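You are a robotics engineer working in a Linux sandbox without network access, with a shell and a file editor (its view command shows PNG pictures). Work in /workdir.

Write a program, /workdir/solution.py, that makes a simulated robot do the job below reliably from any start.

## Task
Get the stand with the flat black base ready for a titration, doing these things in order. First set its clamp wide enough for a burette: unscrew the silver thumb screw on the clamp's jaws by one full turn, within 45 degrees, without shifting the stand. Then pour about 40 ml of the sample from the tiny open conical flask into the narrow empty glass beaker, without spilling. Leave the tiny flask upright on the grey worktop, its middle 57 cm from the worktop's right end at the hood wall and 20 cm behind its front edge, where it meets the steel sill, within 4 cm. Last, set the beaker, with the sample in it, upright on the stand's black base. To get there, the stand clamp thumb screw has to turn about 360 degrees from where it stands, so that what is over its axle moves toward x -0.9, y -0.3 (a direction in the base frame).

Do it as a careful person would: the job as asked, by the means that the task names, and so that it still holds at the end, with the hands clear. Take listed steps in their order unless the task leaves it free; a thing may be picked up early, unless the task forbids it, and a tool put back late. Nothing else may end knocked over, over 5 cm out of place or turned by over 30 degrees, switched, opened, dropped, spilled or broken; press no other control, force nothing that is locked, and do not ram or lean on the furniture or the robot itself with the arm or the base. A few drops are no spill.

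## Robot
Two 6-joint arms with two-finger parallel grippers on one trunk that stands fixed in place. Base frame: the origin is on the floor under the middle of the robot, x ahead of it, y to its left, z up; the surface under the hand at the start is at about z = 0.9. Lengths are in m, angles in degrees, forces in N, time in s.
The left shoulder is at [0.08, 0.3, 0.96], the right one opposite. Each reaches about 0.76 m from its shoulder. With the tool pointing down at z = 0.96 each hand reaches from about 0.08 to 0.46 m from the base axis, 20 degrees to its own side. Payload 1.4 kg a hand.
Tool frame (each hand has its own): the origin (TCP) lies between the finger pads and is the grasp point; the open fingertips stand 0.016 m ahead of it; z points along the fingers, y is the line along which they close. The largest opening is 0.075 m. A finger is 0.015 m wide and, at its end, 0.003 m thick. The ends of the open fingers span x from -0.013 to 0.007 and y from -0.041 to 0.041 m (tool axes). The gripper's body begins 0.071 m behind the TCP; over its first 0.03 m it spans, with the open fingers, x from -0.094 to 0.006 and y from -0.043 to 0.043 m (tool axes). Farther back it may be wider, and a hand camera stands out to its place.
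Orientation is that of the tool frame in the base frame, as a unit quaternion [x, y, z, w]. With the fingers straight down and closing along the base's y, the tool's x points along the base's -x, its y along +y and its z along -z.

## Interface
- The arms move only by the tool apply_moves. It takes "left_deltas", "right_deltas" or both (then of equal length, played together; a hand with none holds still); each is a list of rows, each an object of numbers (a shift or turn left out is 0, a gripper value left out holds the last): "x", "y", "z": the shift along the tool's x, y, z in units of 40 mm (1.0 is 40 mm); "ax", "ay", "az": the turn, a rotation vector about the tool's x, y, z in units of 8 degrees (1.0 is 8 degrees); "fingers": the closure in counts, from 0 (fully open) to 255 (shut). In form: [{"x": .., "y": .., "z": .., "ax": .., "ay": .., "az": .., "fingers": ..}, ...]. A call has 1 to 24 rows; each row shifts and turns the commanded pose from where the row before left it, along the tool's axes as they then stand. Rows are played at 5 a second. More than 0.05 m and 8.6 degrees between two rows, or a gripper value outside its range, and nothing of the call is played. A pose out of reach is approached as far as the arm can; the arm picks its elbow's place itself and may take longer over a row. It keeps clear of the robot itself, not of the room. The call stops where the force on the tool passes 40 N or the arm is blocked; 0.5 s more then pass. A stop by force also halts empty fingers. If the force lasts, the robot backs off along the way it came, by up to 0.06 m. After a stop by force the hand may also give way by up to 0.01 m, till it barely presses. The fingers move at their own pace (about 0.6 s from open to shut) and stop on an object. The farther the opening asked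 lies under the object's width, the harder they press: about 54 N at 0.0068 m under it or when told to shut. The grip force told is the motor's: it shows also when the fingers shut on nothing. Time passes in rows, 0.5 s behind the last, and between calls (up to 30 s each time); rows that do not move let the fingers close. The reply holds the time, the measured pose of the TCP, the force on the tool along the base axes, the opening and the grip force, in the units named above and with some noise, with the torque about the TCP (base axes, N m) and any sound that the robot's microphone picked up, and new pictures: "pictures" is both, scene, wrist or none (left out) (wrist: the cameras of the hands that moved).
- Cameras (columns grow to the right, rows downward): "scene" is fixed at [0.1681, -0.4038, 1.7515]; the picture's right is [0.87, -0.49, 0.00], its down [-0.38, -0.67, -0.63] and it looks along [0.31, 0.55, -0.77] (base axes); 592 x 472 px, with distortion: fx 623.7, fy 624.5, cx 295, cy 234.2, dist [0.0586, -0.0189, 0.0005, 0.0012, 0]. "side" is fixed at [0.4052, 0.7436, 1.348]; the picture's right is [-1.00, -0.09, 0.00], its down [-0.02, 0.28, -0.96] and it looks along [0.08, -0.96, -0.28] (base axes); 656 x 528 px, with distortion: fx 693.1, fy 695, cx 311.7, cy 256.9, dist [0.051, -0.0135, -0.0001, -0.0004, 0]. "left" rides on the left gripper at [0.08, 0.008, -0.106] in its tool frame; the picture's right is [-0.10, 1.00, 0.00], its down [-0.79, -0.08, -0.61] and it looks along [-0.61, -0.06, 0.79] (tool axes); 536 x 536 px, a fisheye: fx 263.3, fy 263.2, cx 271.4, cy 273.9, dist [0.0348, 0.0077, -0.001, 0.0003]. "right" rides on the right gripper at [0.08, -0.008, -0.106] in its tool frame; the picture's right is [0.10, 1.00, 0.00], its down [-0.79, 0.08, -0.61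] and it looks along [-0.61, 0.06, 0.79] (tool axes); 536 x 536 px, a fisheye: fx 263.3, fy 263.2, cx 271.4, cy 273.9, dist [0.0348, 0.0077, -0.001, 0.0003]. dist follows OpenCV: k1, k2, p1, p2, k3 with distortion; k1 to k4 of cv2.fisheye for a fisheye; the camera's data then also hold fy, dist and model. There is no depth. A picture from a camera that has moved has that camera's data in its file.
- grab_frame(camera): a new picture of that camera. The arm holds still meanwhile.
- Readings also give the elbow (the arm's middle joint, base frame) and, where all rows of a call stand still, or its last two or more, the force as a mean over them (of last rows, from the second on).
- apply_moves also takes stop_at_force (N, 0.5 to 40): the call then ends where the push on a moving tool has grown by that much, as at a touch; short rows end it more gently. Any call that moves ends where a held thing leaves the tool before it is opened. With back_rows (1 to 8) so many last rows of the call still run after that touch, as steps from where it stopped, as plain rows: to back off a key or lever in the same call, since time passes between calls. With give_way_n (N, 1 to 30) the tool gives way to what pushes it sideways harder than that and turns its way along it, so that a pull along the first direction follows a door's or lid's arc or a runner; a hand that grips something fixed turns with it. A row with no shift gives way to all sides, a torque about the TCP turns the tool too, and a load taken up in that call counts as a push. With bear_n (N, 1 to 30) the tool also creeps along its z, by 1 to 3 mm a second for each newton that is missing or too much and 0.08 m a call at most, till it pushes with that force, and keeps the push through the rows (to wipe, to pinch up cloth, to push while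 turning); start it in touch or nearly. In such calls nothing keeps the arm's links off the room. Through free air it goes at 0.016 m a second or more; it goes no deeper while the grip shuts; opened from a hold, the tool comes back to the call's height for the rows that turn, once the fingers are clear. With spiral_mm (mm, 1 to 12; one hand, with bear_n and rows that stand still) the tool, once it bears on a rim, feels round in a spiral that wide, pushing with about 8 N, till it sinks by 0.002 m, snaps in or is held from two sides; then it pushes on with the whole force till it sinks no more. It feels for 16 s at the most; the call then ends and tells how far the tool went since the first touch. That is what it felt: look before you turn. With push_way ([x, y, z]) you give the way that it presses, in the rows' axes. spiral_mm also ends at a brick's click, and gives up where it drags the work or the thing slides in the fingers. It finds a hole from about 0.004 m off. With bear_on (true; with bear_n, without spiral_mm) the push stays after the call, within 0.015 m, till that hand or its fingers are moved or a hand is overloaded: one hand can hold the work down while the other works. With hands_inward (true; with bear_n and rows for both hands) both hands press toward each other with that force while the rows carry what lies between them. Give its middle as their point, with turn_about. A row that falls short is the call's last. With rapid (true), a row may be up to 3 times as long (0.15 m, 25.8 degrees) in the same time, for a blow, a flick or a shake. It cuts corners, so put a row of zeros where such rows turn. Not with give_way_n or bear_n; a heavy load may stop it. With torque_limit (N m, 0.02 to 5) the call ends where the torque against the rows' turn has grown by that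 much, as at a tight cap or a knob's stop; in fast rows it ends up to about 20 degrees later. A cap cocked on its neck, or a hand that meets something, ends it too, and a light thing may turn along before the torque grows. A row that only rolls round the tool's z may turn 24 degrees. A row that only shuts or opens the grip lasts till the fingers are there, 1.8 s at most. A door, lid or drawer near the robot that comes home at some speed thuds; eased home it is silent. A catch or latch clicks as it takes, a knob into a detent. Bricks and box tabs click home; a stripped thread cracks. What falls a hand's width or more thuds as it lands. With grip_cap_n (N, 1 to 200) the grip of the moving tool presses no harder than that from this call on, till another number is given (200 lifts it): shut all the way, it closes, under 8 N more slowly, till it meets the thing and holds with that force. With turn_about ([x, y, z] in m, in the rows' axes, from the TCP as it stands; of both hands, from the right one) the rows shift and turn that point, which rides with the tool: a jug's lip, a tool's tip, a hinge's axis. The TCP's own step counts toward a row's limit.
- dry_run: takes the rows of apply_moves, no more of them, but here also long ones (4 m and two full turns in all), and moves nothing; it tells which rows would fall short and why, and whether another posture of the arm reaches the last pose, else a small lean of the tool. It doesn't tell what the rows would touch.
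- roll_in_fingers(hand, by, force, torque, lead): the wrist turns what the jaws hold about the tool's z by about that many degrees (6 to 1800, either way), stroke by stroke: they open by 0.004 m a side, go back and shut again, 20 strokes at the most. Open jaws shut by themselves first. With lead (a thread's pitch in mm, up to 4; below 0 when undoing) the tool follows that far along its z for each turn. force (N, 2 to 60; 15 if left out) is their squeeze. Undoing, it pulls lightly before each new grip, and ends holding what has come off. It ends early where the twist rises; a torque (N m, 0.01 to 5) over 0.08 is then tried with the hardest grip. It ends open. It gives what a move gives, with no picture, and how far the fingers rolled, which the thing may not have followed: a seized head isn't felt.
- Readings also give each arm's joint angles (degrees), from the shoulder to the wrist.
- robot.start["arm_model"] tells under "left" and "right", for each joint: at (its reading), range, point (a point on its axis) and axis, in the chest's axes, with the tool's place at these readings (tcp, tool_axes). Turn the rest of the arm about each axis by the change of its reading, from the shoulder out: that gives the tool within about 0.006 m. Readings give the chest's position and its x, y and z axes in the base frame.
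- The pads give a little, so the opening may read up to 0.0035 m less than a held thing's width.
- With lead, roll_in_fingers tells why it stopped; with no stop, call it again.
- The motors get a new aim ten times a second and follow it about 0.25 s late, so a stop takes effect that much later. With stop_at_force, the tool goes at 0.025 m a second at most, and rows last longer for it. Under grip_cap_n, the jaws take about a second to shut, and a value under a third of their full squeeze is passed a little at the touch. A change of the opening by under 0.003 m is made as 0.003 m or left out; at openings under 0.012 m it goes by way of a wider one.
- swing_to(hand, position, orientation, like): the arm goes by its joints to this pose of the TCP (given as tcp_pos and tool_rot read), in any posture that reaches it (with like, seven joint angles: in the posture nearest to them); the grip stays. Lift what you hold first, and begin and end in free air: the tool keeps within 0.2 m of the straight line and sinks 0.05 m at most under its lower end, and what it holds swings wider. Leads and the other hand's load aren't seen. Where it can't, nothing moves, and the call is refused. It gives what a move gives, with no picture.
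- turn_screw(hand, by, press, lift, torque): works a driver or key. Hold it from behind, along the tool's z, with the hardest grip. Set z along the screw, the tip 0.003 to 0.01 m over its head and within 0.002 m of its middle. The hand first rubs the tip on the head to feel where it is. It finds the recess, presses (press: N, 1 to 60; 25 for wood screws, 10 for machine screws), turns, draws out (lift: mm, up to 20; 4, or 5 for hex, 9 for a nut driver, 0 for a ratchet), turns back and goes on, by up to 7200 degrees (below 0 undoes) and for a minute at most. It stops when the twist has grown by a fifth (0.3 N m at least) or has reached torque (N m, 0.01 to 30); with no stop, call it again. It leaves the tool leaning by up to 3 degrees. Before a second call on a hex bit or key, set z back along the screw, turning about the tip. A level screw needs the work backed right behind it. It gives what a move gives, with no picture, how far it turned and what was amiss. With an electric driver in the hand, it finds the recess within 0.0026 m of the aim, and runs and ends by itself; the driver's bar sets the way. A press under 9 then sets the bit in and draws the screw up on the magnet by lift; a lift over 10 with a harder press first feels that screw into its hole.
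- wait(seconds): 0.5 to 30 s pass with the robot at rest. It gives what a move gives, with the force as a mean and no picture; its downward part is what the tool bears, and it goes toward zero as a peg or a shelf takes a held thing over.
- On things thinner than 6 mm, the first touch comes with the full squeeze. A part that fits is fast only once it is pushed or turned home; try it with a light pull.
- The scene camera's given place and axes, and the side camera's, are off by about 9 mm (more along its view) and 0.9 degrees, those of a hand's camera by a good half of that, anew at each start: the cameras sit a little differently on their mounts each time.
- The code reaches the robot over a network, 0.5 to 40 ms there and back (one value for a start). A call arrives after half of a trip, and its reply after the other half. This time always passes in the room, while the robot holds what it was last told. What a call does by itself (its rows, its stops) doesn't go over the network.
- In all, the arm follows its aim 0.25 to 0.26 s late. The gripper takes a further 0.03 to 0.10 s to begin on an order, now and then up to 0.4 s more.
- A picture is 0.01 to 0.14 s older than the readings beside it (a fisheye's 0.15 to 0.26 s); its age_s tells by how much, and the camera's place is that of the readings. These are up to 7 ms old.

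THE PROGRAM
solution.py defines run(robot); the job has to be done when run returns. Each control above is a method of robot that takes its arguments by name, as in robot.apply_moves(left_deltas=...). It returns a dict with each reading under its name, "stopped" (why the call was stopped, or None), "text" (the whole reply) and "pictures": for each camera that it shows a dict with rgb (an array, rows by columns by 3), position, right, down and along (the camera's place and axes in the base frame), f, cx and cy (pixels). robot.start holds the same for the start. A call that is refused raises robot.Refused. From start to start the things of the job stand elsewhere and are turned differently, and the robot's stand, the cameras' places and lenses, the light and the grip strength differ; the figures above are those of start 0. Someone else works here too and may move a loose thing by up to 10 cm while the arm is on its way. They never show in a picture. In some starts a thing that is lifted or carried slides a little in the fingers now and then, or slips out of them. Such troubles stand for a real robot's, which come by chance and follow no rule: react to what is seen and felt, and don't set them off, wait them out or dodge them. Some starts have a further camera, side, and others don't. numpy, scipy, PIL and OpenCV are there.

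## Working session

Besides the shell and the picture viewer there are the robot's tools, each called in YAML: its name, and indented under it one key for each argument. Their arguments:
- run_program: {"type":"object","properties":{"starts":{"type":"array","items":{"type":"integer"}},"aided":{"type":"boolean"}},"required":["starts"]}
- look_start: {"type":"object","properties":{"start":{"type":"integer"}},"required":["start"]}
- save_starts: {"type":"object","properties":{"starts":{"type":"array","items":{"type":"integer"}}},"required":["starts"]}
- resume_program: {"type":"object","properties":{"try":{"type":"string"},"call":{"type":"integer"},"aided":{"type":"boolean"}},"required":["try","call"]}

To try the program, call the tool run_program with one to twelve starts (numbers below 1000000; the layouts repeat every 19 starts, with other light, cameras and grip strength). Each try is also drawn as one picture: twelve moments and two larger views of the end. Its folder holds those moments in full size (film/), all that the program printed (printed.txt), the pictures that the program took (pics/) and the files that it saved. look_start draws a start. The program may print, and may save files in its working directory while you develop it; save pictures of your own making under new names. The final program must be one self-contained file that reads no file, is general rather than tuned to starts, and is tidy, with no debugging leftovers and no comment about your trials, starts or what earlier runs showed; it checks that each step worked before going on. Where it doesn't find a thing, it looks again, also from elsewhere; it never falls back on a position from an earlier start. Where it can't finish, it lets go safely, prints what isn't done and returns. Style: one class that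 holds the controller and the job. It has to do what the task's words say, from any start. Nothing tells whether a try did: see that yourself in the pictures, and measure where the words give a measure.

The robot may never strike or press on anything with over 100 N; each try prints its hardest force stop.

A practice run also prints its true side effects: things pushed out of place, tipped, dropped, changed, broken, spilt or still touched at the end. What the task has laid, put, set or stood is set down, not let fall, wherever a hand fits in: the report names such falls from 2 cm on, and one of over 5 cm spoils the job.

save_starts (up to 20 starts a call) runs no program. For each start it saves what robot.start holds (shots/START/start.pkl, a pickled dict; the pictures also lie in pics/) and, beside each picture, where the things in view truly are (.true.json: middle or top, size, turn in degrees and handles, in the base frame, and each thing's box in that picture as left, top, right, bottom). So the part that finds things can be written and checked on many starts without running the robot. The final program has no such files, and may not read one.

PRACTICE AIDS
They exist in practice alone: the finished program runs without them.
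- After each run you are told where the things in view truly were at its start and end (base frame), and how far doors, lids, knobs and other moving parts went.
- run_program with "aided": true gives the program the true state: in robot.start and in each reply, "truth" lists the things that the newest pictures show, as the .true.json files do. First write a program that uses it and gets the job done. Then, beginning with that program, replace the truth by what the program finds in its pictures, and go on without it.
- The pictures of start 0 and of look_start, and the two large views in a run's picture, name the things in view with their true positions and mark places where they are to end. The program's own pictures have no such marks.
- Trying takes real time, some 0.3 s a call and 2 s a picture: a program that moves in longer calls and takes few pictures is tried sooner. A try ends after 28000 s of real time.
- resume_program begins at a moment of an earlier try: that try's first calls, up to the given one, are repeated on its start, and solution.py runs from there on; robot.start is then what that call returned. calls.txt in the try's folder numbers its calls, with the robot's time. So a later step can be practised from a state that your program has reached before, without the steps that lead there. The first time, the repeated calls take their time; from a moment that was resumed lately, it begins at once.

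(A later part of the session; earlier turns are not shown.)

run_program:
  starts: [251,252,253,254,255,256,257,258,259,260]

```text
start 251: the program ran to its end; ended at 699 s after 420 calls; force stops 0; side effects: none; picture: runs/038_start251/film.png
truly, at the start (base frame, m): stand clamp thumb screw middle [0.557, -0.192, 1.11], turned to 0.0 degrees (shut 0.0, open 720.0); tiny conical flask middle [0.481, 0.051, 0.953], turned -65.0 degrees; narrow beaker middle [0.474, -0.044, 0.941], turned -76.0 degrees; hood worktop middle [0.725, 0.805, 0.885], turned -90.0 degrees; retort stand base top [0.517, -0.187, 0.919], turned -90.0 degrees; heat knob middle [0.429, 0.235, 0.966], turned to 0.0 degrees (shut 0.0, open 270.0); pump plug middle [0.291, -0.605, 0.985], turned -117.0 degrees; cold water valve middle [0.28, -0.601, 1.135], turned to 180.0 degrees (shut 0.0, open 180.0); stir knob middle [0.429, 0.14, 0.966], turned to 90.0 degrees (shut 0.0, open 270.0); pliers handle middle [0.457, -0.468, 0.907], turned to -0.0 degrees (shut 0.0, open 24.0); spare hose middle [0.427, -0.36, 0.892]; hotplate stirrer middle [0.513, 0.188, 1.15], turned -90.0 degrees; pliers middle [0.471, -0.441, 0.907], turned 173.0 degrees; large flask middle [0.548, 0.19, 1.101], turned -104.0 degrees; hotplate power switch middle [0.499, 0.108, 0.929], turned to 11.0 degrees (shut -11.0, open 11.0); white wipe middle [0.492, -0.536, 0.901], its own corners [[0.436, -0.509, 0.901], [0.439, -0.509, 0.902], [0.548, -0.512, 0.902], [0.545, -0.512, 0.901]], 55% lying open
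truly, at the end (base frame, m): stand clamp thumb screw middle [0.557, -0.192, 1.11], turned to 354.8 degrees (shut 0.0, open 720.0); tiny conical flask middle [0.61, 0.007, 0.953], turned -60.0 degrees; narrow beaker middle [0.503, -0.181, 0.961], turned -75.0 degrees; hood worktop middle [0.725, 0.805, 0.885], turned -90.0 degrees; retort stand base top [0.517, -0.187, 0.919], turned -90.0 degrees; heat knob middle [0.429, 0.235, 0.966], turned to 0.0 degrees (shut 0.0, open 270.0); stir knob middle [0.429, 0.14, 0.966], turned to 90.0 degrees (shut 0.0, open 270.0); spare hose middle [0.427, -0.36, 0.892]; stand clamp jaw middle [0.527, -0.174, 1.109], turned to 0.1 degrees (shut 0.0, open 55.0); cold water valve middle [0.28, -0.601, 1.135], turned to 180.0 degrees (shut 0.0, open 180.0); large flask middle [0.548, 0.19, 1.101], turned -104.0 degrees; pliers middle [0.471, -0.441, 0.907], turned 173.0 degrees; thermometer middle [0.548, 0.186, 1.166], turned -135.0 degrees; pump plug middle [0.291, -0.605, 0.985], turned -117.0 degrees; pliers handle middle [0.457, -0.468, 0.907], turned to -0.0 degrees (shut 0.0, open 24.0); hotplate stirrer middle [0.513, 0.188, 1.15], turned -90.0 degrees
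truly, parts that move: stand clamp thumb screw turns from 0 (shut) to 720 (open) degrees: 0 at the start, 0 to 354.8 on the way, 354.8 at the end; heat knob turns from 0 (shut) to 270 (open) degrees: 0 at the start, 0 to 0 on the way, 0 at the end; cold water valve turns from 0 (shut) to 180 (open) degrees: 180 at the start, 180 to 180 on the way, 180 at the end; stir knob turns from 0 (shut) to 270 (open) degrees: 90 at the start, 90 to 90 on the way, 90 at the end; pliers handle turns from 0 (shut) to 24 (open) degrees: -0 at the start, -0 to -0 on the way, -0 at the end; hotplate power switch turns from -11 (shut) to 11 (open) degrees: 11 at the start, 11 to 11 on the way, 11 at the end; air valve turns from 0 (shut) to 180 (open) degrees: -0 at the start, -0 to -0 on the way, -0 at the end; nitrogen valve turns from 0 (shut) to 180 (open) degrees: -0 at the start, -0 to -0 on the way, -0 at the end
Beginning the step anew, since the flask has slid in the fingers.
Done; the beaker shows about 42 ml.

start 252: the program ran to its end; ended at 684 s after 419 calls; force stops 0; side effects: none; picture: runs/038_start252/film.png
truly, at the start (base frame, m): stand clamp thumb screw middle [0.607, -0.042, 1.11], turned to 0.0 degrees (shut 0.0, open 720.0); tiny conical flask middle [0.51, 0.2, 0.953], turned -90.0 degrees; narrow beaker middle [0.498, 0.118, 0.941], turned 173.0 degrees; hood worktop middle [0.775, 0.955, 0.885], turned -90.0 degrees; retort stand base top [0.567, -0.037, 0.919], turned -90.0 degrees; stir knob middle [0.479, 0.29, 0.966], turned to 90.0 degrees (shut 0.0, open 270.0); pump plug middle [0.341, -0.455, 0.985], turned -117.0 degrees; spare hose middle [0.477, -0.21, 0.892]; pliers handle middle [0.507, -0.318, 0.907],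 turned to -0.0 degrees (shut 0.0, open 24.0); heat knob middle [0.479, 0.385, 0.966], turned to 0.0 degrees (shut 0.0, open 270.0); pliers middle [0.521, -0.291, 0.907], turned 173.0 degrees; white wipe middle [0.542, -0.386, 0.901], its own corners [[0.486, -0.359, 0.901], [0.489, -0.359, 0.902], [0.598, -0.362, 0.902], [0.595, -0.362, 0.901]], 55% lying open; hotplate stirrer middle [0.563, 0.338, 1.15], turned -90.0 degrees; cold water valve middle [0.33, -0.451, 1.135], turned to 180.0 degrees (shut 0.0, open 180.0); vacuum hose middle [0.366, -0.531, 0.706]; filter flask middle [0.63, -0.271, 0.975], turned -90.0 degrees
truly, at the end (base frame, m): stand clamp thumb screw middle [0.607, -0.042, 1.11], turned to 347.6 degrees (shut 0.0, open 720.0); tiny conical flask middle [0.656, 0.156, 0.953], turned -87.0 degrees; narrow beaker middle [0.546, -0.031, 0.961], turned 173.0 degrees; hood worktop middle [0.775, 0.955, 0.885], turned -90.0 degrees; retort stand base top [0.567, -0.037, 0.919], turned -90.0 degrees; cold water valve middle [0.33, -0.451, 1.135], turned to 180.0 degrees (shut 0.0, open 180.0); air valve middle [0.33, -0.451, 1.209], turned to -0.0 degrees (shut 0.0, open 180.0); nitrogen valve middle [0.33, -0.451, 1.279], turned to -0.0 degrees (shut 0.0, open 180.0); pump plug middle [0.341, -0.455, 0.985], turned -117.0 degrees; stir knob middle [0.479, 0.29, 0.966], turned to 90.0 degrees (shut 0.0, open 270.0); heat knob middle [0.479, 0.385, 0.966], turned to 0.0 degrees (shut 0.0, open 270.0); spare hose middle [0.477, -0.21, 0.892]; pliers handle middle [0.507, -0.318, 0.907], turned to -0.0 degrees (shut 0.0, open 24.0); second hood grey valve middle [0.346, -0.635, 1.108], turned to 0.0 degrees (shut 0.0, open 180.0); pliers middle [0.521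, -0.291, 0.907], turned 173.0 degrees; large flask middle [0.598, 0.34, 1.101], turned -104.0 degrees
truly, parts that move: stand clamp thumb screw turns from 0 (shut) to 720 (open) degrees: 0 at the start, 0 to 347.6 on the way, 347.6 at the end; stir knob turns from 0 (shut) to 270 (open) degrees: 90 at the start, 90 to 90 on the way, 90 at the end; pliers handle turns from 0 (shut) to 24 (open) degrees: -0 at the start, -0 to -0 on the way, -0 at the end; heat knob turns from 0 (shut) to 270 (open) degrees: 0 at the start, 0 to 0 on the way, 0 at the end; cold water valve turns from 0 (shut) to 180 (open) degrees: 180 at the start, 180 to 180 on the way, 180 at the end; air valve turns from 0 (shut) to 180 (open) degrees: -0 at the start, -0 to -0 on the way, -0 at the end; nitrogen valve turns from 0 (shut) to 180 (open) degrees: -0 at the start, -0 to -0 on the way, -0 at the end; stand clamp jaw turns from 0 (shut) to 55 (open) degrees: 0.1 at the start, 0.1 to 0.1 on the way, 0.1 at the end
Done; the beaker shows about 41 ml.

start 253: the program ran to its end; ended at 788 s after 494 calls; force stops 0; side effects: none; picture: runs/038_start253/film.png
truly, at the start (base frame, m): stand clamp thumb screw middle [0.607, -0.142, 1.11], turned to 0.0 degrees (shut 0.0, open 720.0); tiny conical flask middle [0.578, 0.11, 0.953], turned -3.0 degrees; narrow beaker middle [0.491, 0.031, 0.941], turned -20.0 degrees; hood worktop middle [0.775, 0.855, 0.885], turned -90.0 degrees; retort stand base top [0.567, -0.137, 0.919], turned -90.0 degrees; spare hose middle [0.477, -0.311, 0.892]; heat knob middle [0.479, 0.285, 0.966], turned to 0.0 degrees (shut 0.0, open 270.0); stir knob middle [0.479, 0.19, 0.966], turned to 90.0 degrees (shut 0.0,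 open 270.0); pliers middle [0.521, -0.391, 0.907], turned 173.0 degrees; pliers handle middle [0.507, -0.418, 0.907], turned to -0.0 degrees (shut 0.0, open 24.0); hotplate stirrer middle [0.563, 0.238, 1.15], turned -90.0 degrees; pump plug middle [0.341, -0.555, 0.985], turned -117.0 degrees; white wipe middle [0.542, -0.486, 0.901], its own corners [[0.486, -0.459, 0.901], [0.489, -0.459, 0.902], [0.598, -0.462, 0.902], [0.595, -0.462, 0.901]], 55% lying open; filter flask middle [0.63, -0.371, 0.975], turned -90.0 degrees; retort stand middle [0.579, -0.115, 1.21], turned -90.0 degrees; large flask middle [0.598, 0.24, 1.101], turned -104.0 degrees
truly, at the end (base frame, m): stand clamp thumb screw middle [0.607, -0.142, 1.11], turned to 357.3 degrees (shut 0.0, open 720.0); tiny conical flask middle [0.655, 0.049, 0.953], turned -20.0 degrees; narrow beaker middle [0.552, -0.138, 0.961], turned -17.0 degrees; hood worktop middle [0.775, 0.855, 0.885], turned -90.0 degrees; retort stand base top [0.567, -0.137, 0.919], turned -90.0 degrees; cold water valve middle [0.33, -0.551, 1.135], turned to 180.0 degrees (shut 0.0, open 180.0); heat knob middle [0.479, 0.285, 0.966], turned to 0.0 degrees (shut 0.0, open 270.0); air valve middle [0.33, -0.551, 1.209], turned to -0.0 degrees (shut 0.0, open 180.0); stir knob middle [0.479, 0.19, 0.966], turned to 90.0 degrees (shut 0.0, open 270.0); nitrogen valve middle [0.33, -0.551, 1.279], turned to -0.0 degrees (shut 0.0, open 180.0); pump plug middle [0.341, -0.555, 0.985], turned -117.0 degrees; spare hose middle [0.477, -0.312, 0.892]; large flask middle [0.598, 0.24, 1.101], turned -104.0 degrees; pliers middle [0.521, -0.391, 0.907], turned 173.0 degrees; thermometer middle [0.598, 0.236, 1.166], turned -135.0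 degrees; pliers handle middle [0.507, -0.418, 0.907], turned to -0.0 degrees (shut 0.0, open 24.0)
truly, parts that move: stand clamp thumb screw turns from 0 (shut) to 720 (open) degrees: 0 at the start, 0 to 357.3 on the way, 357.3 at the end; heat knob turns from 0 (shut) to 270 (open) degrees: 0 at the start, 0 to 0 on the way, 0 at the end; stir knob turns from 0 (shut) to 270 (open) degrees: 90 at the start, 90 to 90 on the way, 90 at the end; pliers handle turns from 0 (shut) to 24 (open) degrees: -0 at the start, -0 to -0 on the way, -0 at the end; cold water valve turns from 0 (shut) to 180 (open) degrees: 180 at the start, 180 to 180 on the way, 180 at the end; air valve turns from 0 (shut) to 180 (open) degrees: -0 at the start, -0 to -0 on the way, -0 at the end; nitrogen valve turns from 0 (shut) to 180 (open) degrees: -0 at the start, -0 to -0 on the way, -0 at the end; stand clamp jaw turns from 0 (shut) to 55 (open) degrees: 0.1 at the start, 0.1 to 0.1 on the way, 0.1 at the end
Beginning the step anew, since the flask has slid in the fingers.
Beginning the step anew, since the flask has slid in the fingers.
Done; the beaker shows about 37 ml.

start 254: the program ran to its end; ended at 687 s after 417 calls; force stops 0; side effects: none; picture: runs/038_start254/film.png
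truly, at the start (base frame, m): stand clamp thumb screw middle [0.557, -0.092, 1.11], turned to 0.0 degrees (shut 0.0, open 720.0); tiny conical flask middle [0.491, 0.16, 0.953], turned -14.0 degrees; narrow beaker middle [0.503, 0.057, 0.941], turned 112.0 degrees; hood worktop middle [0.725, 0.905, 0.885], turned -90.0 degrees; retort stand base top [0.517, -0.087, 0.919], turned -90.0 degrees; heat knob middle [0.429, 0.335, 0.966], turned to 0.0 degrees (shut 0.0, open 270.0); pliers middle [0.471, -0.341, 0.907], turned 173.0 degrees; spare hose middle [0.427, -0.26, 0.892]; stir knob middle [0.429, 0.24, 0.966], turned to 90.0 degrees (shut 0.0, open 270.0); pliers handle middle [0.457, -0.368, 0.907], turned to -0.0 degrees (shut 0.0, open 24.0); funnel adaptor middle [0.58, -0.329, 1.059], turned -90.0 degrees; filter flask middle [0.58, -0.321, 0.975], turned -90.0 degrees; funnel clamp middle [0.58, -0.366, 1.09], turned -90.0 degrees; white wipe middle [0.492, -0.436, 0.901], its own corners [[0.436, -0.409, 0.901], [0.439, -0.409, 0.902], [0.548, -0.412, 0.902], [0.545, -0.412, 0.901]], 55% lying open; filter funnel middle [0.58, -0.322, 1.167], turned -62.0 degrees; hotplate stirrer middle [0.513, 0.288, 1.15], turned -90.0 degrees
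truly, at the end (base frame, m): stand clamp thumb screw middle [0.557, -0.092, 1.11], turned to 353.4 degrees (shut 0.0, open 720.0); tiny conical flask middle [0.613, 0.099, 0.953], turned -24.0 degrees; narrow beaker middle [0.501, -0.089, 0.961], turned 112.0 degrees; hood worktop middle [0.725, 0.905, 0.885], turned -90.0 degrees; retort stand base top [0.517, -0.087, 0.919], turned -90.0 degrees; cold water valve middle [0.28, -0.501, 1.135], turned to 180.0 degrees (shut 0.0, open 180.0); air valve middle [0.28, -0.501, 1.209], turned to -0.0 degrees (shut 0.0, open 180.0); heat knob middle [0.429, 0.335, 0.966], turned to 0.0 degrees (shut 0.0, open 270.0); stir knob middle [0.429, 0.24, 0.966], turned to 90.0 degrees (shut 0.0, open 270.0); pump plug middle [0.291, -0.505, 0.985], turned -117.0 degrees; nitrogen valve middle [0.28, -0.501, 1.279], turned to -0.0 degrees (shut 0.0, open 180.0); spare hose middle [0.427, -0.26, 0.892]; large flask middle [0.548, 0.29, 1.101], turned -104.0 degrees; thermometer middle [0.548, 0.286, 1.166], turned -135.0 degrees; pliers middle [0.471, -0.341, 0.907], turned 173.0 degrees; pliers handle middle [0.457, -0.368, 0.907], turned to -0.0 degrees (shut 0.0, open 24.0)
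truly, parts that move: stand clamp thumb screw turns from 0 (shut) to 720 (open) degrees: 0 at the start, 0 to 353.4 on the way, 353.4 at the end; heat knob turns from 0 (shut) to 270 (open) degrees: 0 at the start, 0 to 0 on the way, 0 at the end; stir knob turns from 0 (shut) to 270 (open) degrees: 90 at the start, 90 to 90 on the way, 90 at the end; pliers handle turns from 0 (shut) to 24 (open) degrees: -0 at the start, -0 to -0 on the way, -0 at the end; air valve turns from 0 (shut) to 180 (open) degrees: -0 at the start, -0 to -0 on the way, -0 at the end; hotplate power switch turns from -11 (shut) to 11 (open) degrees: 11 at the start, 11 to 11 on the way, 11 at the end; cold water valve turns from 0 (shut) to 180 (open) degrees: 180 at the start, 180 to 180 on the way, 180 at the end; stand clamp jaw turns from 0 (shut) to 55 (open) degrees: 0.1 at the start, 0.1 to 0.1 on the way, 0.1 at the end
Done; the beaker shows about 45 ml.

start 255: the program ran to its end; ended at 662 s after 400 calls; force stops 0; side effects: none; picture: runs/038_start255/film.png
truly, at the start (base frame, m): stand clamp thumb screw middle [0.557, -0.192, 1.11], turned to 0.0 degrees (shut 0.0, open 720.0); tiny conical flask middle [0.516, 0.061, 0.953], turned -80.0 degrees; narrow beaker middle [0.447, -0.043, 0.941], turned -61.0 degrees; hood worktop middle [0.725, 0.805, 0.885], turned -90.0 degrees; retort stand base top [0.517, -0.187, 0.919], turned -90.0 degrees; heat knob middle [0.429, 0.235, 0.966], turned to 0.0 degrees (shut 0.0, open 270.0); pump plug middle [0.291, -0.605, 0.985], turned -117.0 degrees; cold water valve middle [0.28, -0.601, 1.135], turned to 180.0 degrees (shut 0.0, open 180.0); stir knob middle [0.429, 0.14, 0.966], turned to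 90.0 degrees (shut 0.0, open 270.0); pliers handle middle [0.457, -0.468, 0.907], turned to -0.0 degrees (shut 0.0, open 24.0); hotplate stirrer middle [0.513, 0.188, 1.15], turned -90.0 degrees; spare hose middle [0.427, -0.36, 0.892]; pliers middle [0.471, -0.441, 0.907], turned 173.0 degrees; large flask middle [0.548, 0.19, 1.101], turned -104.0 degrees; nitrogen valve middle [0.28, -0.601, 1.279], turned to -0.0 degrees (shut 0.0, open 180.0); hotplate power switch middle [0.499, 0.108, 0.929], turned to 11.0 degrees (shut -11.0, open 11.0)
truly, at the end (base frame, m): stand clamp thumb screw middle [0.556, -0.192, 1.11], turned to 354.1 degrees (shut 0.0, open 720.0); tiny conical flask middle [0.611, 0.009, 0.953], turned -104.0 degrees; narrow beaker middle [0.5, -0.179, 0.961], turned -61.0 degrees; hood worktop middle [0.725, 0.805, 0.885], turned -90.0 degrees; retort stand base top [0.517, -0.187, 0.919], turned -90.0 degrees; heat knob middle [0.429, 0.235, 0.966], turned to 0.0 degrees (shut 0.0, open 270.0); stir knob middle [0.429, 0.14, 0.966], turned to 90.0 degrees (shut 0.0, open 270.0); cold water valve middle [0.28, -0.601, 1.135], turned to 180.0 degrees (shut 0.0, open 180.0); spare hose middle [0.427, -0.36, 0.892]; air valve middle [0.28, -0.601, 1.209], turned to -0.0 degrees (shut 0.0, open 180.0); stand clamp jaw middle [0.527, -0.175, 1.109], turned to 0.1 degrees (shut 0.0, open 55.0); large flask middle [0.548, 0.19, 1.101], turned -104.0 degrees; thermometer middle [0.548, 0.186, 1.166], turned -135.0 degrees; nitrogen valve middle [0.28, -0.601, 1.279], turned to -0.0 degrees (shut 0.0, open 180.0); pump plug middle [0.291, -0.605, 0.985], turned -117.0 degrees; hotplate stirrer middle [0.513, 0.188, 1.15], turned -90.0 degrees
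truly, parts that move: stand clamp thumb screw turns from 0 (shut) to 720 (open) degrees: 0 at the start, 0 to 354.1 on the way, 354.1 at the end; heat knob turns from 0 (shut) to 270 (open) degrees: 0 at the start, 0 to 0 on the way, 0 at the end; cold water valve turns from 0 (shut) to 180 (open) degrees: 180 at the start, 180 to 180 on the way, 180 at the end; stir knob turns from 0 (shut) to 270 (open) degrees: 90 at the start, 90 to 90 on the way, 90 at the end; pliers handle turns from 0 (shut) to 24 (open) degrees: -0 at the start, -0 to -0 on the way, -0 at the end; nitrogen valve turns from 0 (shut) to 180 (open) degrees: -0 at the start, -0 to -0 on the way, -0 at the end; hotplate power switch turns from -11 (shut) to 11 (open) degrees: 11 at the start, 11 to 11 on the way, 11 at the end; air valve turns from 0 (shut) to 180 (open) degrees: -0 at the start, -0 to -0 on the way, -0 at the end
Done; the beaker shows about 42 ml.

start 256: the program ran to its end; ended at 634 s after 383 calls; force stops 0; side effects: none; picture: runs/038_start256/film.png
truly, at the start (base frame, m): stand clamp thumb screw middle [0.607, -0.042, 1.11], turned to 0.0 degrees (shut 0.0, open 720.0); tiny conical flask middle [0.502, 0.201, 0.953], turned -175.0 degrees; narrow beaker middle [0.482, 0.107, 0.941], turned -28.0 degrees; hood worktop middle [0.775, 0.955, 0.885], turned -90.0 degrees; retort stand base top [0.567, -0.037, 0.919], turned -90.0 degrees; pump plug middle [0.341, -0.455, 0.985], turned -117.0 degrees; stir knob middle [0.479, 0.29, 0.966], turned to 90.0 degrees (shut 0.0, open 270.0); spare hose middle [0.477, -0.21, 0.892]; pliers handle middle [0.507, -0.318, 0.907], turned to -0.0 degrees (shut 0.0, open 24.0); heat knob middle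 [0.479, 0.385, 0.966], turned to 0.0 degrees (shut 0.0, open 270.0); pliers middle [0.521, -0.291, 0.907], turned 173.0 degrees; white wipe middle [0.542, -0.386, 0.901], its own corners [[0.486, -0.359, 0.901], [0.489, -0.359, 0.902], [0.598, -0.362, 0.902], [0.595, -0.362, 0.901]], 55% lying open; hotplate power switch middle [0.549, 0.258, 0.929], turned to 11.0 degrees (shut -11.0, open 11.0); hotplate stirrer middle [0.563, 0.338, 1.15], turned -90.0 degrees; cold water valve middle [0.33, -0.451, 1.135], turned to 180.0 degrees (shut 0.0, open 180.0); vacuum hose middle [0.366, -0.531, 0.706]
truly, at the end (base frame, m): stand clamp thumb screw middle [0.607, -0.042, 1.11], turned to 355.4 degrees (shut 0.0, open 720.0); tiny conical flask middle [0.66, 0.156, 0.953], turned -175.0 degrees; narrow beaker middle [0.555, -0.032, 0.961], turned -28.0 degrees; hood worktop middle [0.775, 0.955, 0.885], turned -90.0 degrees; retort stand base top [0.567, -0.037, 0.919], turned -90.0 degrees; cold water valve middle [0.33, -0.451, 1.135], turned to 180.0 degrees (shut 0.0, open 180.0); air valve middle [0.33, -0.451, 1.209], turned to -0.0 degrees (shut 0.0, open 180.0); pump plug middle [0.341, -0.455, 0.985], turned -117.0 degrees; nitrogen valve middle [0.33, -0.451, 1.279], turned to -0.0 degrees (shut 0.0, open 180.0); stir knob middle [0.479, 0.29, 0.966], turned to 90.0 degrees (shut 0.0, open 270.0); heat knob middle [0.479, 0.385, 0.966], turned to 0.0 degrees (shut 0.0, open 270.0); spare hose middle [0.477, -0.21, 0.892]; pliers handle middle [0.507, -0.318, 0.907], turned to -0.0 degrees (shut 0.0, open 24.0); pliers middle [0.521, -0.291, 0.907], turned 173.0 degrees; second hood grey valve middle [0.346, -0.635, 1.108], turned to 0.0 degrees (shut 0.0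, open 180.0); second hood black valve middle [0.346, -0.635, 1.186], turned to 0.0 degrees (shut 0.0, open 180.0)
truly, parts that move: stand clamp thumb screw turns from 0 (shut) to 720 (open) degrees: 0 at the start, 0 to 355.4 on the way, 355.4 at the end; stir knob turns from 0 (shut) to 270 (open) degrees: 90 at the start, 90 to 90 on the way, 90 at the end; pliers handle turns from 0 (shut) to 24 (open) degrees: -0 at the start, -0 to -0 on the way, -0 at the end; heat knob turns from 0 (shut) to 270 (open) degrees: 0 at the start, 0 to 0 on the way, 0 at the end; hotplate power switch turns from -11 (shut) to 11 (open) degrees: 11 at the start, 11 to 11 on the way, 11 at the end; cold water valve turns from 0 (shut) to 180 (open) degrees: 180 at the start, 180 to 180 on the way, 180 at the end; air valve turns from 0 (shut) to 180 (open) degrees: -0 at the start, -0 to -0 on the way, -0 at the end; nitrogen valve turns from 0 (shut) to 180 (open) degrees: -0 at the start, -0 to -0 on the way, -0 at the end
Done; the beaker shows about 40 ml.

start 257: the program ran to its end; ended at 695 s after 426 calls; force stops 0; side effects: none; picture: runs/038_start257/film.png
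truly, at the start (base frame, m): stand clamp thumb screw middle [0.607, -0.142, 1.11], turned to 0.0 degrees (shut 0.0, open 720.0); tiny conical flask middle [0.542, 0.096, 0.953], turned 89.0 degrees; narrow beaker middle [0.48, 0.0, 0.941], turned -90.0 degrees; hood worktop middle [0.775, 0.855, 0.885], turned -90.0 degrees; retort stand base top [0.567, -0.137, 0.919], turned -90.0 degrees; spare hose middle [0.477, -0.31, 0.892]; heat knob middle [0.479, 0.285, 0.966], turned to 0.0 degrees (shut 0.0, open 270.0); stir knob middle [0.479, 0.19, 0.966], turned to 90.0 degrees (shut 0.0, open 270.0); pliers middle [0.521, -0.391, 0.907], turned 173.0 degrees; pliers handle middle [0.507, -0.418, 0.907], turned to -0.0 degrees (shut 0.0, open 24.0); pump plug middle [0.341, -0.555, 0.985], turned -117.0 degrees; hotplate stirrer middle [0.563, 0.238, 1.15], turned -90.0 degrees; hotplate power switch middle [0.549, 0.158, 0.929], turned to 11.0 degrees (shut -11.0, open 11.0); white wipe middle [0.542, -0.486, 0.901], its own corners [[0.486, -0.459, 0.901], [0.489, -0.459, 0.902], [0.598, -0.462, 0.902], [0.595, -0.462, 0.901]], 55% lying open; filter flask middle [0.63, -0.371, 0.975], turned -90.0 degrees; retort stand middle [0.579, -0.115, 1.21], turned -90.0 degrees
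truly, at the end (base frame, m): stand clamp thumb screw middle [0.606, -0.142, 1.11], turned to 354.0 degrees (shut 0.0, open 720.0); tiny conical flask middle [0.669, 0.057, 0.953], turned 93.0 degrees; narrow beaker middle [0.554, -0.131, 0.961], turned -94.0 degrees; hood worktop middle [0.775, 0.855, 0.885], turned -90.0 degrees; retort stand base top [0.567, -0.137, 0.919], turned -90.0 degrees; cold water valve middle [0.33, -0.551, 1.135], turned to 180.0 degrees (shut 0.0, open 180.0); heat knob middle [0.479, 0.285, 0.966], turned to 0.0 degrees (shut 0.0, open 270.0); air valve middle [0.33, -0.551, 1.209], turned to -0.0 degrees (shut 0.0, open 180.0); stir knob middle [0.479, 0.19, 0.966], turned to 90.0 degrees (shut 0.0, open 270.0); nitrogen valve middle [0.33, -0.551, 1.279], turned to -0.0 degrees (shut 0.0, open 180.0); pump plug middle [0.341, -0.555, 0.985], turned -117.0 degrees; spare hose middle [0.477, -0.31, 0.892]; pliers middle [0.521, -0.391, 0.907], turned 173.0 degrees; pliers handle middle [0.507, -0.418, 0.907], turned to -0.0 degrees (shut 0.0, open 24.0); large flask middle [0.598, 0.24, 1.101], turned -104.0 degrees; thermometer middle [0.598, 0.236, 1.166], turned -135.0 degrees
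truly, parts that move: stand clamp thumb screw turns from 0 (shut) to 720 (open) degrees: 0 at the start, 0 to 354 on the way, 354 at the end; heat knob turns from 0 (shut) to 270 (open) degrees: 0 at the start, 0 to 0 on the way, 0 at the end; stir knob turns from 0 (shut) to 270 (open) degrees: 90 at the start, 90 to 90 on the way, 90 at the end; pliers handle turns from 0 (shut) to 24 (open) degrees: -0 at the start, -0 to -0 on the way, -0 at the end; hotplate power switch turns from -11 (shut) to 11 (open) degrees: 11 at the start, 11 to 11 on the way, 11 at the end; cold water valve turns from 0 (shut) to 180 (open) degrees: 180 at the start, 180 to 180 on the way, 180 at the end; air valve turns from 0 (shut) to 180 (open) degrees: -0 at the start, -0 to -0 on the way, -0 at the end; nitrogen valve turns from 0 (shut) to 180 (open) degrees: -0 at the start, -0 to -0 on the way, -0 at the end
Done; the beaker shows about 43 ml.

start 258: the program ran to its end; ended at 663 s after 397 calls; force stops 0; side effects: none; picture: runs/038_start258/film.png
truly, at the start (base frame, m): stand clamp thumb screw middle [0.607, -0.092, 1.11], turned to 0.0 degrees (shut 0.0, open 720.0); tiny conical flask middle [0.534, 0.147, 0.953], turned 148.0 degrees; narrow beaker middle [0.48, 0.05, 0.941], turned -90.0 degrees; hood worktop middle [0.775, 0.905, 0.885], turned -90.0 degrees; retort stand base top [0.567, -0.087, 0.919], turned -90.0 degrees; spare hose middle [0.477, -0.26, 0.892]; heat knob middle [0.479, 0.335, 0.966], turned to 0.0 degrees (shut 0.0, open 270.0); pliers middle [0.521, -0.341, 0.907], turned 173.0 degrees; pliers handle middle [0.507, -0.368, 0.907], turned to -0.0 degrees (shut 0.0, open 24.0); pump plug middle [0.341, -0.505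, 0.985], turned -117.0 degrees; white wipe middle [0.542, -0.436, 0.901], its own corners [[0.486, -0.409, 0.901], [0.489, -0.409, 0.902], [0.598, -0.412, 0.902], [0.595, -0.412, 0.901]], 55% lying open; hotplate stirrer middle [0.563, 0.288, 1.15], turned -90.0 degrees; cold water valve middle [0.33, -0.501, 1.135], turned to 180.0 degrees (shut 0.0, open 180.0); filter flask middle [0.63, -0.321, 0.975], turned -90.0 degrees; vacuum hose middle [0.366, -0.581, 0.706]; large flask middle [0.598, 0.29, 1.101], turned -104.0 degrees
truly, at the end (base frame, m): stand clamp thumb screw middle [0.606, -0.092, 1.11], turned to 371.6 degrees (shut 0.0, open 720.0); tiny conical flask middle [0.649, 0.111, 0.953], turned 138.0 degrees; narrow beaker middle [0.555, -0.078, 0.961], turned -111.0 degrees; hood worktop middle [0.775, 0.905, 0.885], turned -90.0 degrees; retort stand base top [0.567, -0.087, 0.919], turned -90.0 degrees; cold water valve middle [0.33, -0.501, 1.135], turned to 180.0 degrees (shut 0.0, open 180.0); air valve middle [0.33, -0.501, 1.209], turned to -0.0 degrees (shut 0.0, open 180.0); pump plug middle [0.341, -0.505, 0.985], turned -117.0 degrees; nitrogen valve middle [0.33, -0.501, 1.279], turned to -0.0 degrees (shut 0.0, open 180.0); heat knob middle [0.479, 0.335, 0.966], turned to 0.0 degrees (shut 0.0, open 270.0); stir knob middle [0.479, 0.24, 0.966], turned to 90.0 degrees (shut 0.0, open 270.0); spare hose middle [0.477, -0.26, 0.892]; pliers middle [0.521, -0.341, 0.907], turned 173.0 degrees; pliers handle middle [0.507, -0.368, 0.907], turned to -0.0 degrees (shut 0.0, open 24.0); large flask middle [0.598, 0.29, 1.101], turned -104.0 degrees; thermometer middle [0.598, 0.286, 1.166], turned -135.0 degrees
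truly, parts that move: stand clamp thumb screw turns from 0 (shut) to 720 (open) degrees: 0 at the start, 0 to 371.6 on the way, 371.6 at the end; heat knob turns from 0 (shut) to 270 (open) degrees: 0 at the start, 0 to 0 on the way, 0 at the end; pliers handle turns from 0 (shut) to 24 (open) degrees: -0 at the start, -0 to -0 on the way, -0 at the end; cold water valve turns from 0 (shut) to 180 (open) degrees: 180 at the start, 180 to 180 on the way, 180 at the end; air valve turns from 0 (shut) to 180 (open) degrees: -0 at the start, -0 to -0 on the way, -0 at the end; nitrogen valve turns from 0 (shut) to 180 (open) degrees: -0 at the start, -0 to -0 on the way, -0 at the end; stir knob turns from 0 (shut) to 270 (open) degrees: 90 at the start, 90 to 90 on the way, 90 at the end; stand clamp jaw turns from 0 (shut) to 55 (open) degrees: 0.1 at the start, 0.1 to 0.1 on the way, 0.1 at the end
Done; the beaker shows about 40 ml.

start 259: the program ran to its end; ended at 696 s after 412 calls; force stops 0; side effects: none; picture: runs/038_start259/film.png
truly, at the start (base frame, m): stand clamp thumb screw middle [0.557, -0.192, 1.11], turned to 0.0 degrees (shut 0.0, open 720.0); tiny conical flask middle [0.481, 0.047, 0.953], turned -179.0 degrees; narrow beaker middle [0.462, -0.045, 0.941], turned 104.0 degrees; hood worktop middle [0.725, 0.805, 0.885], turned -90.0 degrees; retort stand base top [0.517, -0.187, 0.919], turned -90.0 degrees; heat knob middle [0.429, 0.235, 0.966], turned to 0.0 degrees (shut 0.0, open 270.0); pump plug middle [0.291, -0.605, 0.985], turned -117.0 degrees; cold water valve middle [0.28, -0.601, 1.135], turned to 180.0 degrees (shut 0.0, open 180.0); stir knob middle [0.429, 0.14, 0.966], turned to 90.0 degrees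 (shut 0.0, open 270.0); pliers handle middle [0.457, -0.468, 0.907], turned to -0.0 degrees (shut 0.0, open 24.0); hotplate stirrer middle [0.513, 0.188, 1.15], turned -90.0 degrees; spare hose middle [0.427, -0.36, 0.892]; pliers middle [0.471, -0.441, 0.907], turned 173.0 degrees; large flask middle [0.548, 0.19, 1.101], turned -104.0 degrees; nitrogen valve middle [0.28, -0.601, 1.279], turned to -0.0 degrees (shut 0.0, open 180.0); white wipe middle [0.492, -0.536, 0.901], its own corners [[0.436, -0.509, 0.901], [0.439, -0.509, 0.902], [0.548, -0.512, 0.902], [0.545, -0.512, 0.901]], 55% lying open
truly, at the end (base frame, m): stand clamp thumb screw middle [0.557, -0.192, 1.11], turned to 349.6 degrees (shut 0.0, open 720.0); tiny conical flask middle [0.616, -0.004, 0.953], turned 170.0 degrees; narrow beaker middle [0.504, -0.182, 0.961], turned 105.0 degrees; hood worktop middle [0.725, 0.805, 0.885], turned -90.0 degrees; retort stand base top [0.517, -0.187, 0.919], turned -90.0 degrees; heat knob middle [0.429, 0.235, 0.966], turned to 0.0 degrees (shut 0.0, open 270.0); stir knob middle [0.429, 0.14, 0.966], turned to 90.0 degrees (shut 0.0, open 270.0); cold water valve middle [0.28, -0.601, 1.135], turned to 180.0 degrees (shut 0.0, open 180.0); spare hose middle [0.427, -0.36, 0.892]; air valve middle [0.28, -0.601, 1.209], turned to -0.0 degrees (shut 0.0, open 180.0); large flask middle [0.548, 0.19, 1.101], turned -104.0 degrees; stand clamp jaw middle [0.527, -0.174, 1.109], turned to 0.1 degrees (shut 0.0, open 55.0); thermometer middle [0.548, 0.186, 1.166], turned -135.0 degrees; hotplate stirrer middle [0.513, 0.188, 1.15], turned -90.0 degrees; nitrogen valve middle [0.28, -0.601, 1.279], turned to -0.0 degrees (shut 0.0, open 180.0); pump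 plug middle [0.291, -0.605, 0.985], turned -117.0 degrees
truly, parts that move: stand clamp thumb screw turns from 0 (shut) to 720 (open) degrees: 0 at the start, 0 to 349.6 on the way, 349.6 at the end; heat knob turns from 0 (shut) to 270 (open) degrees: 0 at the start, 0 to 0 on the way, 0 at the end; cold water valve turns from 0 (shut) to 180 (open) degrees: 180 at the start, 180 to 180 on the way, 180 at the end; stir knob turns from 0 (shut) to 270 (open) degrees: 90 at the start, 90 to 90 on the way, 90 at the end; pliers handle turns from 0 (shut) to 24 (open) degrees: -0 at the start, -0 to -0 on the way, -0 at the end; nitrogen valve turns from 0 (shut) to 180 (open) degrees: -0 at the start, -0 to -0 on the way, -0 at the end; air valve turns from 0 (shut) to 180 (open) degrees: -0 at the start, -0 to -0 on the way, -0 at the end; stand clamp jaw turns from 0 (shut) to 55 (open) degrees: 0.1 at the start, 0.1 to 0.1 on the way, 0.1 at the end
Done; the beaker shows about 45 ml.

start 260: the program ran to its end; ended at 640 s after 383 calls; force stops 0; side effects: none; picture: runs/038_start260/film.png
truly, at the start (base frame, m): stand clamp thumb screw middle [0.557, -0.142, 1.11], turned to 0.0 degrees (shut 0.0, open 720.0); tiny conical flask middle [0.448, 0.108, 0.953], turned 98.0 degrees; narrow beaker middle [0.482, 0.012, 0.941], turned -170.0 degrees; hood worktop middle [0.725, 0.855, 0.885], turned -90.0 degrees; retort stand base top [0.517, -0.137, 0.919], turned -90.0 degrees; funnel adaptor middle [0.58, -0.379, 1.059], turned -90.0 degrees; filter flask middle [0.58, -0.371, 0.975], turned -90.0 degrees; heat knob middle [0.429, 0.285, 0.966], turned to 0.0 degrees (shut 0.0, open 270.0); spare hose middle [0.427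, -0.31, 0.892]; funnel clamp middle [0.58, -0.416, 1.09], turned -90.0 degrees; pliers middle [0.471, -0.391, 0.907], turned 173.0 degrees; filter funnel middle [0.58, -0.372, 1.167], turned -62.0 degrees; stir knob middle [0.429, 0.19, 0.966], turned to 90.0 degrees (shut 0.0, open 270.0); pliers handle middle [0.457, -0.418, 0.907], turned to -0.0 degrees (shut 0.0, open 24.0); stand clamp jaw middle [0.527, -0.124, 1.109], turned to 0.2 degrees (shut 0.0, open 55.0); spout cap middle [0.615, -0.464, 1.032], turned -172.0 degrees
truly, at the end (base frame, m): stand clamp thumb screw middle [0.557, -0.142, 1.11], turned to 355.2 degrees (shut 0.0, open 720.0); tiny conical flask middle [0.612, 0.057, 0.953], turned 103.0 degrees; narrow beaker middle [0.504, -0.131, 0.961], turned -169.0 degrees; hood worktop middle [0.725, 0.855, 0.885], turned -90.0 degrees; retort stand base top [0.517, -0.137, 0.919], turned -90.0 degrees; heat knob middle [0.429, 0.285, 0.966], turned to 0.0 degrees (shut 0.0, open 270.0); cold water valve middle [0.28, -0.551, 1.135], turned to 180.0 degrees (shut 0.0, open 180.0); stir knob middle [0.429, 0.19, 0.966], turned to 90.0 degrees (shut 0.0, open 270.0); air valve middle [0.28, -0.551, 1.209], turned to -0.0 degrees (shut 0.0, open 180.0); spare hose middle [0.427, -0.31, 0.892]; nitrogen valve middle [0.28, -0.551, 1.279], turned to -0.0 degrees (shut 0.0, open 180.0); pump plug middle [0.291, -0.555, 0.985], turned -117.0 degrees; large flask middle [0.548, 0.24, 1.101], turned -104.0 degrees; thermometer middle [0.548, 0.236, 1.166], turned -135.0 degrees; pliers middle [0.471, -0.391, 0.907], turned 173.0 degrees; hotplate stirrer middle [0.513, 0.238, 1.15], turned -90.0 degrees
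truly, parts that move: stand clamp thumb screw turns from 0 (shut) to 720 (open) degrees: 0 at the start, 0 to 355.2 on the way, 355.2 at the end; heat knob turns from 0 (shut) to 270 (open) degrees: 0 at the start, 0 to 0 on the way, 0 at the end; stir knob turns from 0 (shut) to 270 (open) degrees: 90 at the start, 90 to 90 on the way, 90 at the end; pliers handle turns from 0 (shut) to 24 (open) degrees: -0 at the start, -0 to -0 on the way, -0 at the end; stand clamp jaw turns from 0 (shut) to 55 (open) degrees: 0.2 at the start, 0.1 to 0.2 on the way, 0.1 at the end; cold water valve turns from 0 (shut) to 180 (open) degrees: 180 at the start, 180 to 180 on the way, 180 at the end; hotplate power switch turns from -11 (shut) to 11 (open) degrees: 11 at the start, 11 to 11 on the way, 11 at the end; air valve turns from 0 (shut) to 180 (open) degrees: -0 at the start, -0 to -0 on the way, -0 at the end
Done; the beaker shows about 43 ml.
```

View /workdir/runs/034_start247/film.png

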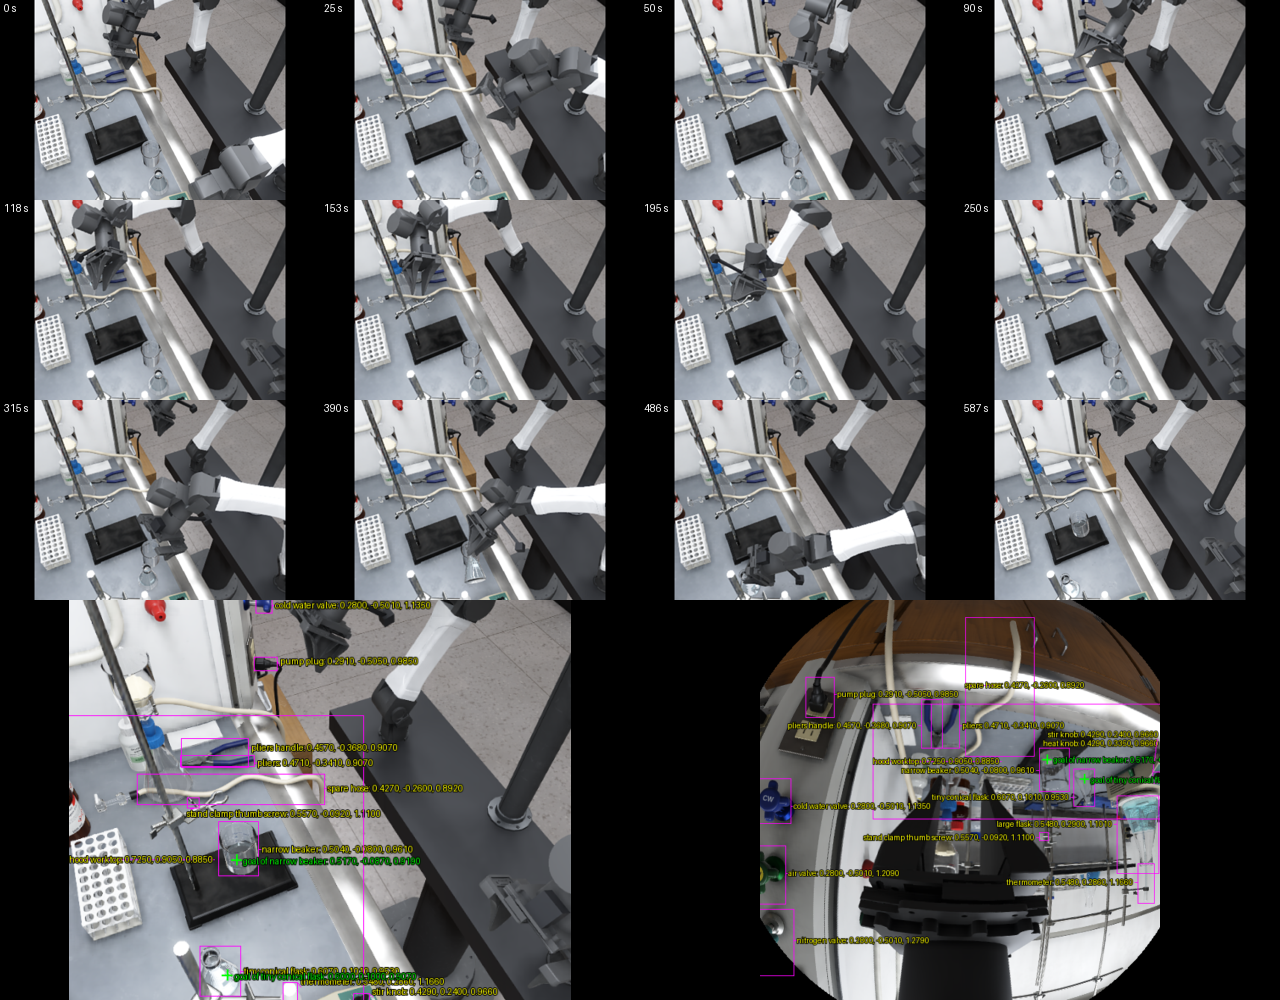

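```bash
cd /workdir; ls runs/034_start247 runs/038_start253; ls runs/038_start253/pics | wc -l; ls runs/038_start253/film; grep -n -i "left the tool\|thud\|slip" runs/034_start247/calls.txt runs/038_start*/calls.txt | head; sed -n 175,215p runs/034_start247/calls.txt | cut -c1-220
```

```text
runs/034_start247:
calls.txt
film
film.png
pics
printed.txt
solution.py

runs/038_start253:
calls.txt
film
film.png
pics
printed.txt
solution.py
234
00_0s.png
01_27s.png
02_51s.png
03_101s.png
04_139s.png
05_180s.png
06_230s.png
07_292s.png
08_372s.png
09_519s.png
10_644s.png
11_788s.png
175 283.6 s grab_frame
176 285.7 s apply_moves
177 288.0 s apply_moves
178 289.0 s wait
179 289.0 s grab_frame
180 291.5 s apply_moves
181 292.5 s wait
182 292.5 s grab_frame
183 293.7 s wait
184 293.7 s grab_frame
185 297.0 s apply_moves
186 298.0 s wait
187 298.0 s grab_frame
188 301.6 s apply_moves
189 302.7 s apply_moves
190 304.6 s apply_moves
191 305.6 s apply_moves
192 306.5 s apply_moves
193 309.2 s apply_moves
194 310.2 s wait
195 310.2 s grab_frame
196 312.2 s apply_moves
197 313.2 s wait
198 313.2 s grab_frame
199 315.4 s apply_moves
200 316.4 s wait
201 316.4 s grab_frame
202 323.7 s apply_moves
203 326.4 s apply_moves
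204 327.4 s wait
205 327.4 s grab_frame
206 328.9 s apply_moves
207 329.9 s wait
208 329.9 s grab_frame
209 331.0 s apply_moves
210 333.4 s apply_moves
211 334.4 s wait
212 334.4 s grab_frame
213 336.7 s apply_moves
214 337.7 s wait
215 339.6 s apply_moves
```

View /workdir/runs/038_start253/film.png

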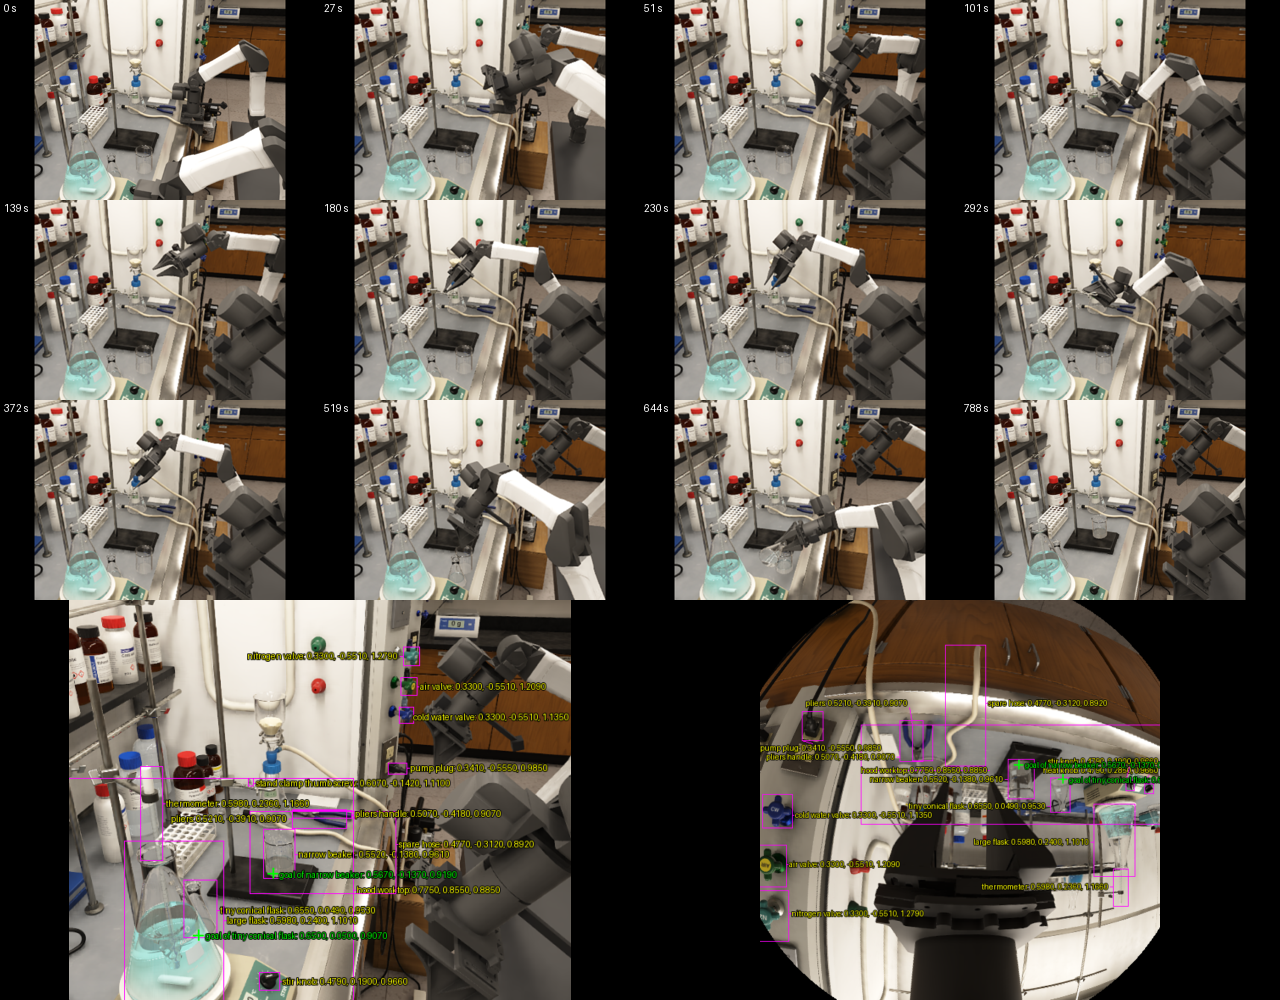

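```bash
cd /workdir; cat dev/off.py; ls runs/038_start253/pics | tail -24; cat runs/038_start253/pics/$(ls runs/038_start253/pics | grep json | tail -1)
```

```text
# rebuild the hand views of a run without a log from its pics; ref = a logged run of the same start or a start.pkl
import sys,glob,json,pickle,os,importlib,cv2,numpy as np,rp,final as F
from final import *
from types import SimpleNamespace as NS
np.set_printoptions(precision=4,suppress=True,linewidth=200)
def tile(T,name='a',W=1900):
    h=max(t.shape[0] for t in T); w=max(t.shape[1] for t in T); n=max(1,min(len(T),W//w))
    M=np.zeros((h*((len(T)+n-1)//n),w*n,3),np.uint8)
    for j,t in enumerate(T): M[h*(j//n):h*(j//n)+t.shape[0],w*(j%n):w*(j%n)+t.shape[1]]=t
    cv2.imwrite(f'/workdir/pics/{name}.png',M)
def crop(v,P,scale,size=(310,300),pts=None,gain=1,label='',up=True):
    c=project(v,P); u=project(v,np.asarray(P)+0.001*Z)-c; ang=np.degrees(np.arctan2(u[0],-u[1])) if up else 0
    M=cv2.getRotationMatrix2D(tuple(map(float,c)),ang,scale); M[:,2]+=np.array(size)/2-c
    im=cv2.warpAffine(np.ascontiguousarray(v.rgb[...,::-1]),M,size,flags=cv2.INTER_CUBIC); im=(255*(im/255)**(1/gain)).astype(np.uint8)
    for k,Q in enumerate([] if pts is None else pts if isinstance(pts,list) else [pts]):
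        for u in project(v,Q).reshape(-1,2): cv2.circle(im,tuple(np.round(M@[*u,1]).astype(int)),1,[(0,0,255),(0,255,0),(255,0,255)][k%3],-1)
    cv2.putText(im,label,(3,14),0,0.45,(0,255,255),1)
    return im
class Off:
    def __init__(s,run,start):
        s.j=j=TitrationSetup(NS(start=start)); s.files=[f for f in sorted(glob.glob(rp.rundir(run)+'/pics/*.png')) if not os.path.basename(f).startswith('000')]; s.n=0
        s.mount={}; s.q={h:j.read_joints(h) for h in HANDS}
        for h in HANDS:
            v=make_view(start['pictures'][h]); p,R=j.read_pose(h); s.mount[h]=(np.round(R.T@(v.p-p),3),R.T@v.R)
    def look(s,opening=OPEN):
        f=s.files[s.n]; s.n+=1; j=s.j; h=f.split('_')[-1][:-4]; d=json.load(open(f[:-4]+'.json')); d['rgb']=cv2.imread(f)[...,::-1]
        v=make_view(d); R=v.R@s.mount[h][1].T; p=v.p-R@s.mount[h][0]; q=s.q[h]
        for p_,R_ in between(j.chain(h,q)[:2],(p,R),np.linspace(.2,1,5)):
            for _ in range(30): q=q+j.joint_step(h,q,p_,R_,0.2,1e-3)[0]
        s.q[h]=v.q=q; v.hand,v.opening,v.mount,v.call=h,opening,s.mount[h],int(os.path.basename(f)[:3])
        if j.calibrated: v.p,v.R=j.camera_pose(h,*j.modelled_pose(h,q)); j.blank_hand(v)
        return v
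489_left.json
489_left.png
492_left.json
492_left.png
497_left.json
497_left.png
500_left.json
500_left.png
504_left.json
504_left.png
509_left.json
509_left.png
513_left.json
513_left.png
516_left.json
516_left.png
520_left.json
520_left.png
534_left.json
534_left.png
537_left.json
537_left.png
540_left.json
540_left.png
{"position": [0.4042, -0.052, 1.0318], "right": [-0.0023, 0.9997, 0.0218], "down": [-0.111, -0.0219, 0.9936], "along": [0.9938, -0.0001, 0.1111], "f": 263.3, "cx": 271.4, "cy": 273.9, "fy": 263.2, "dist": [0.0348, 0.0077, -0.001, 0.0003], "model": "fisheye", "age_s": 0.207}
```

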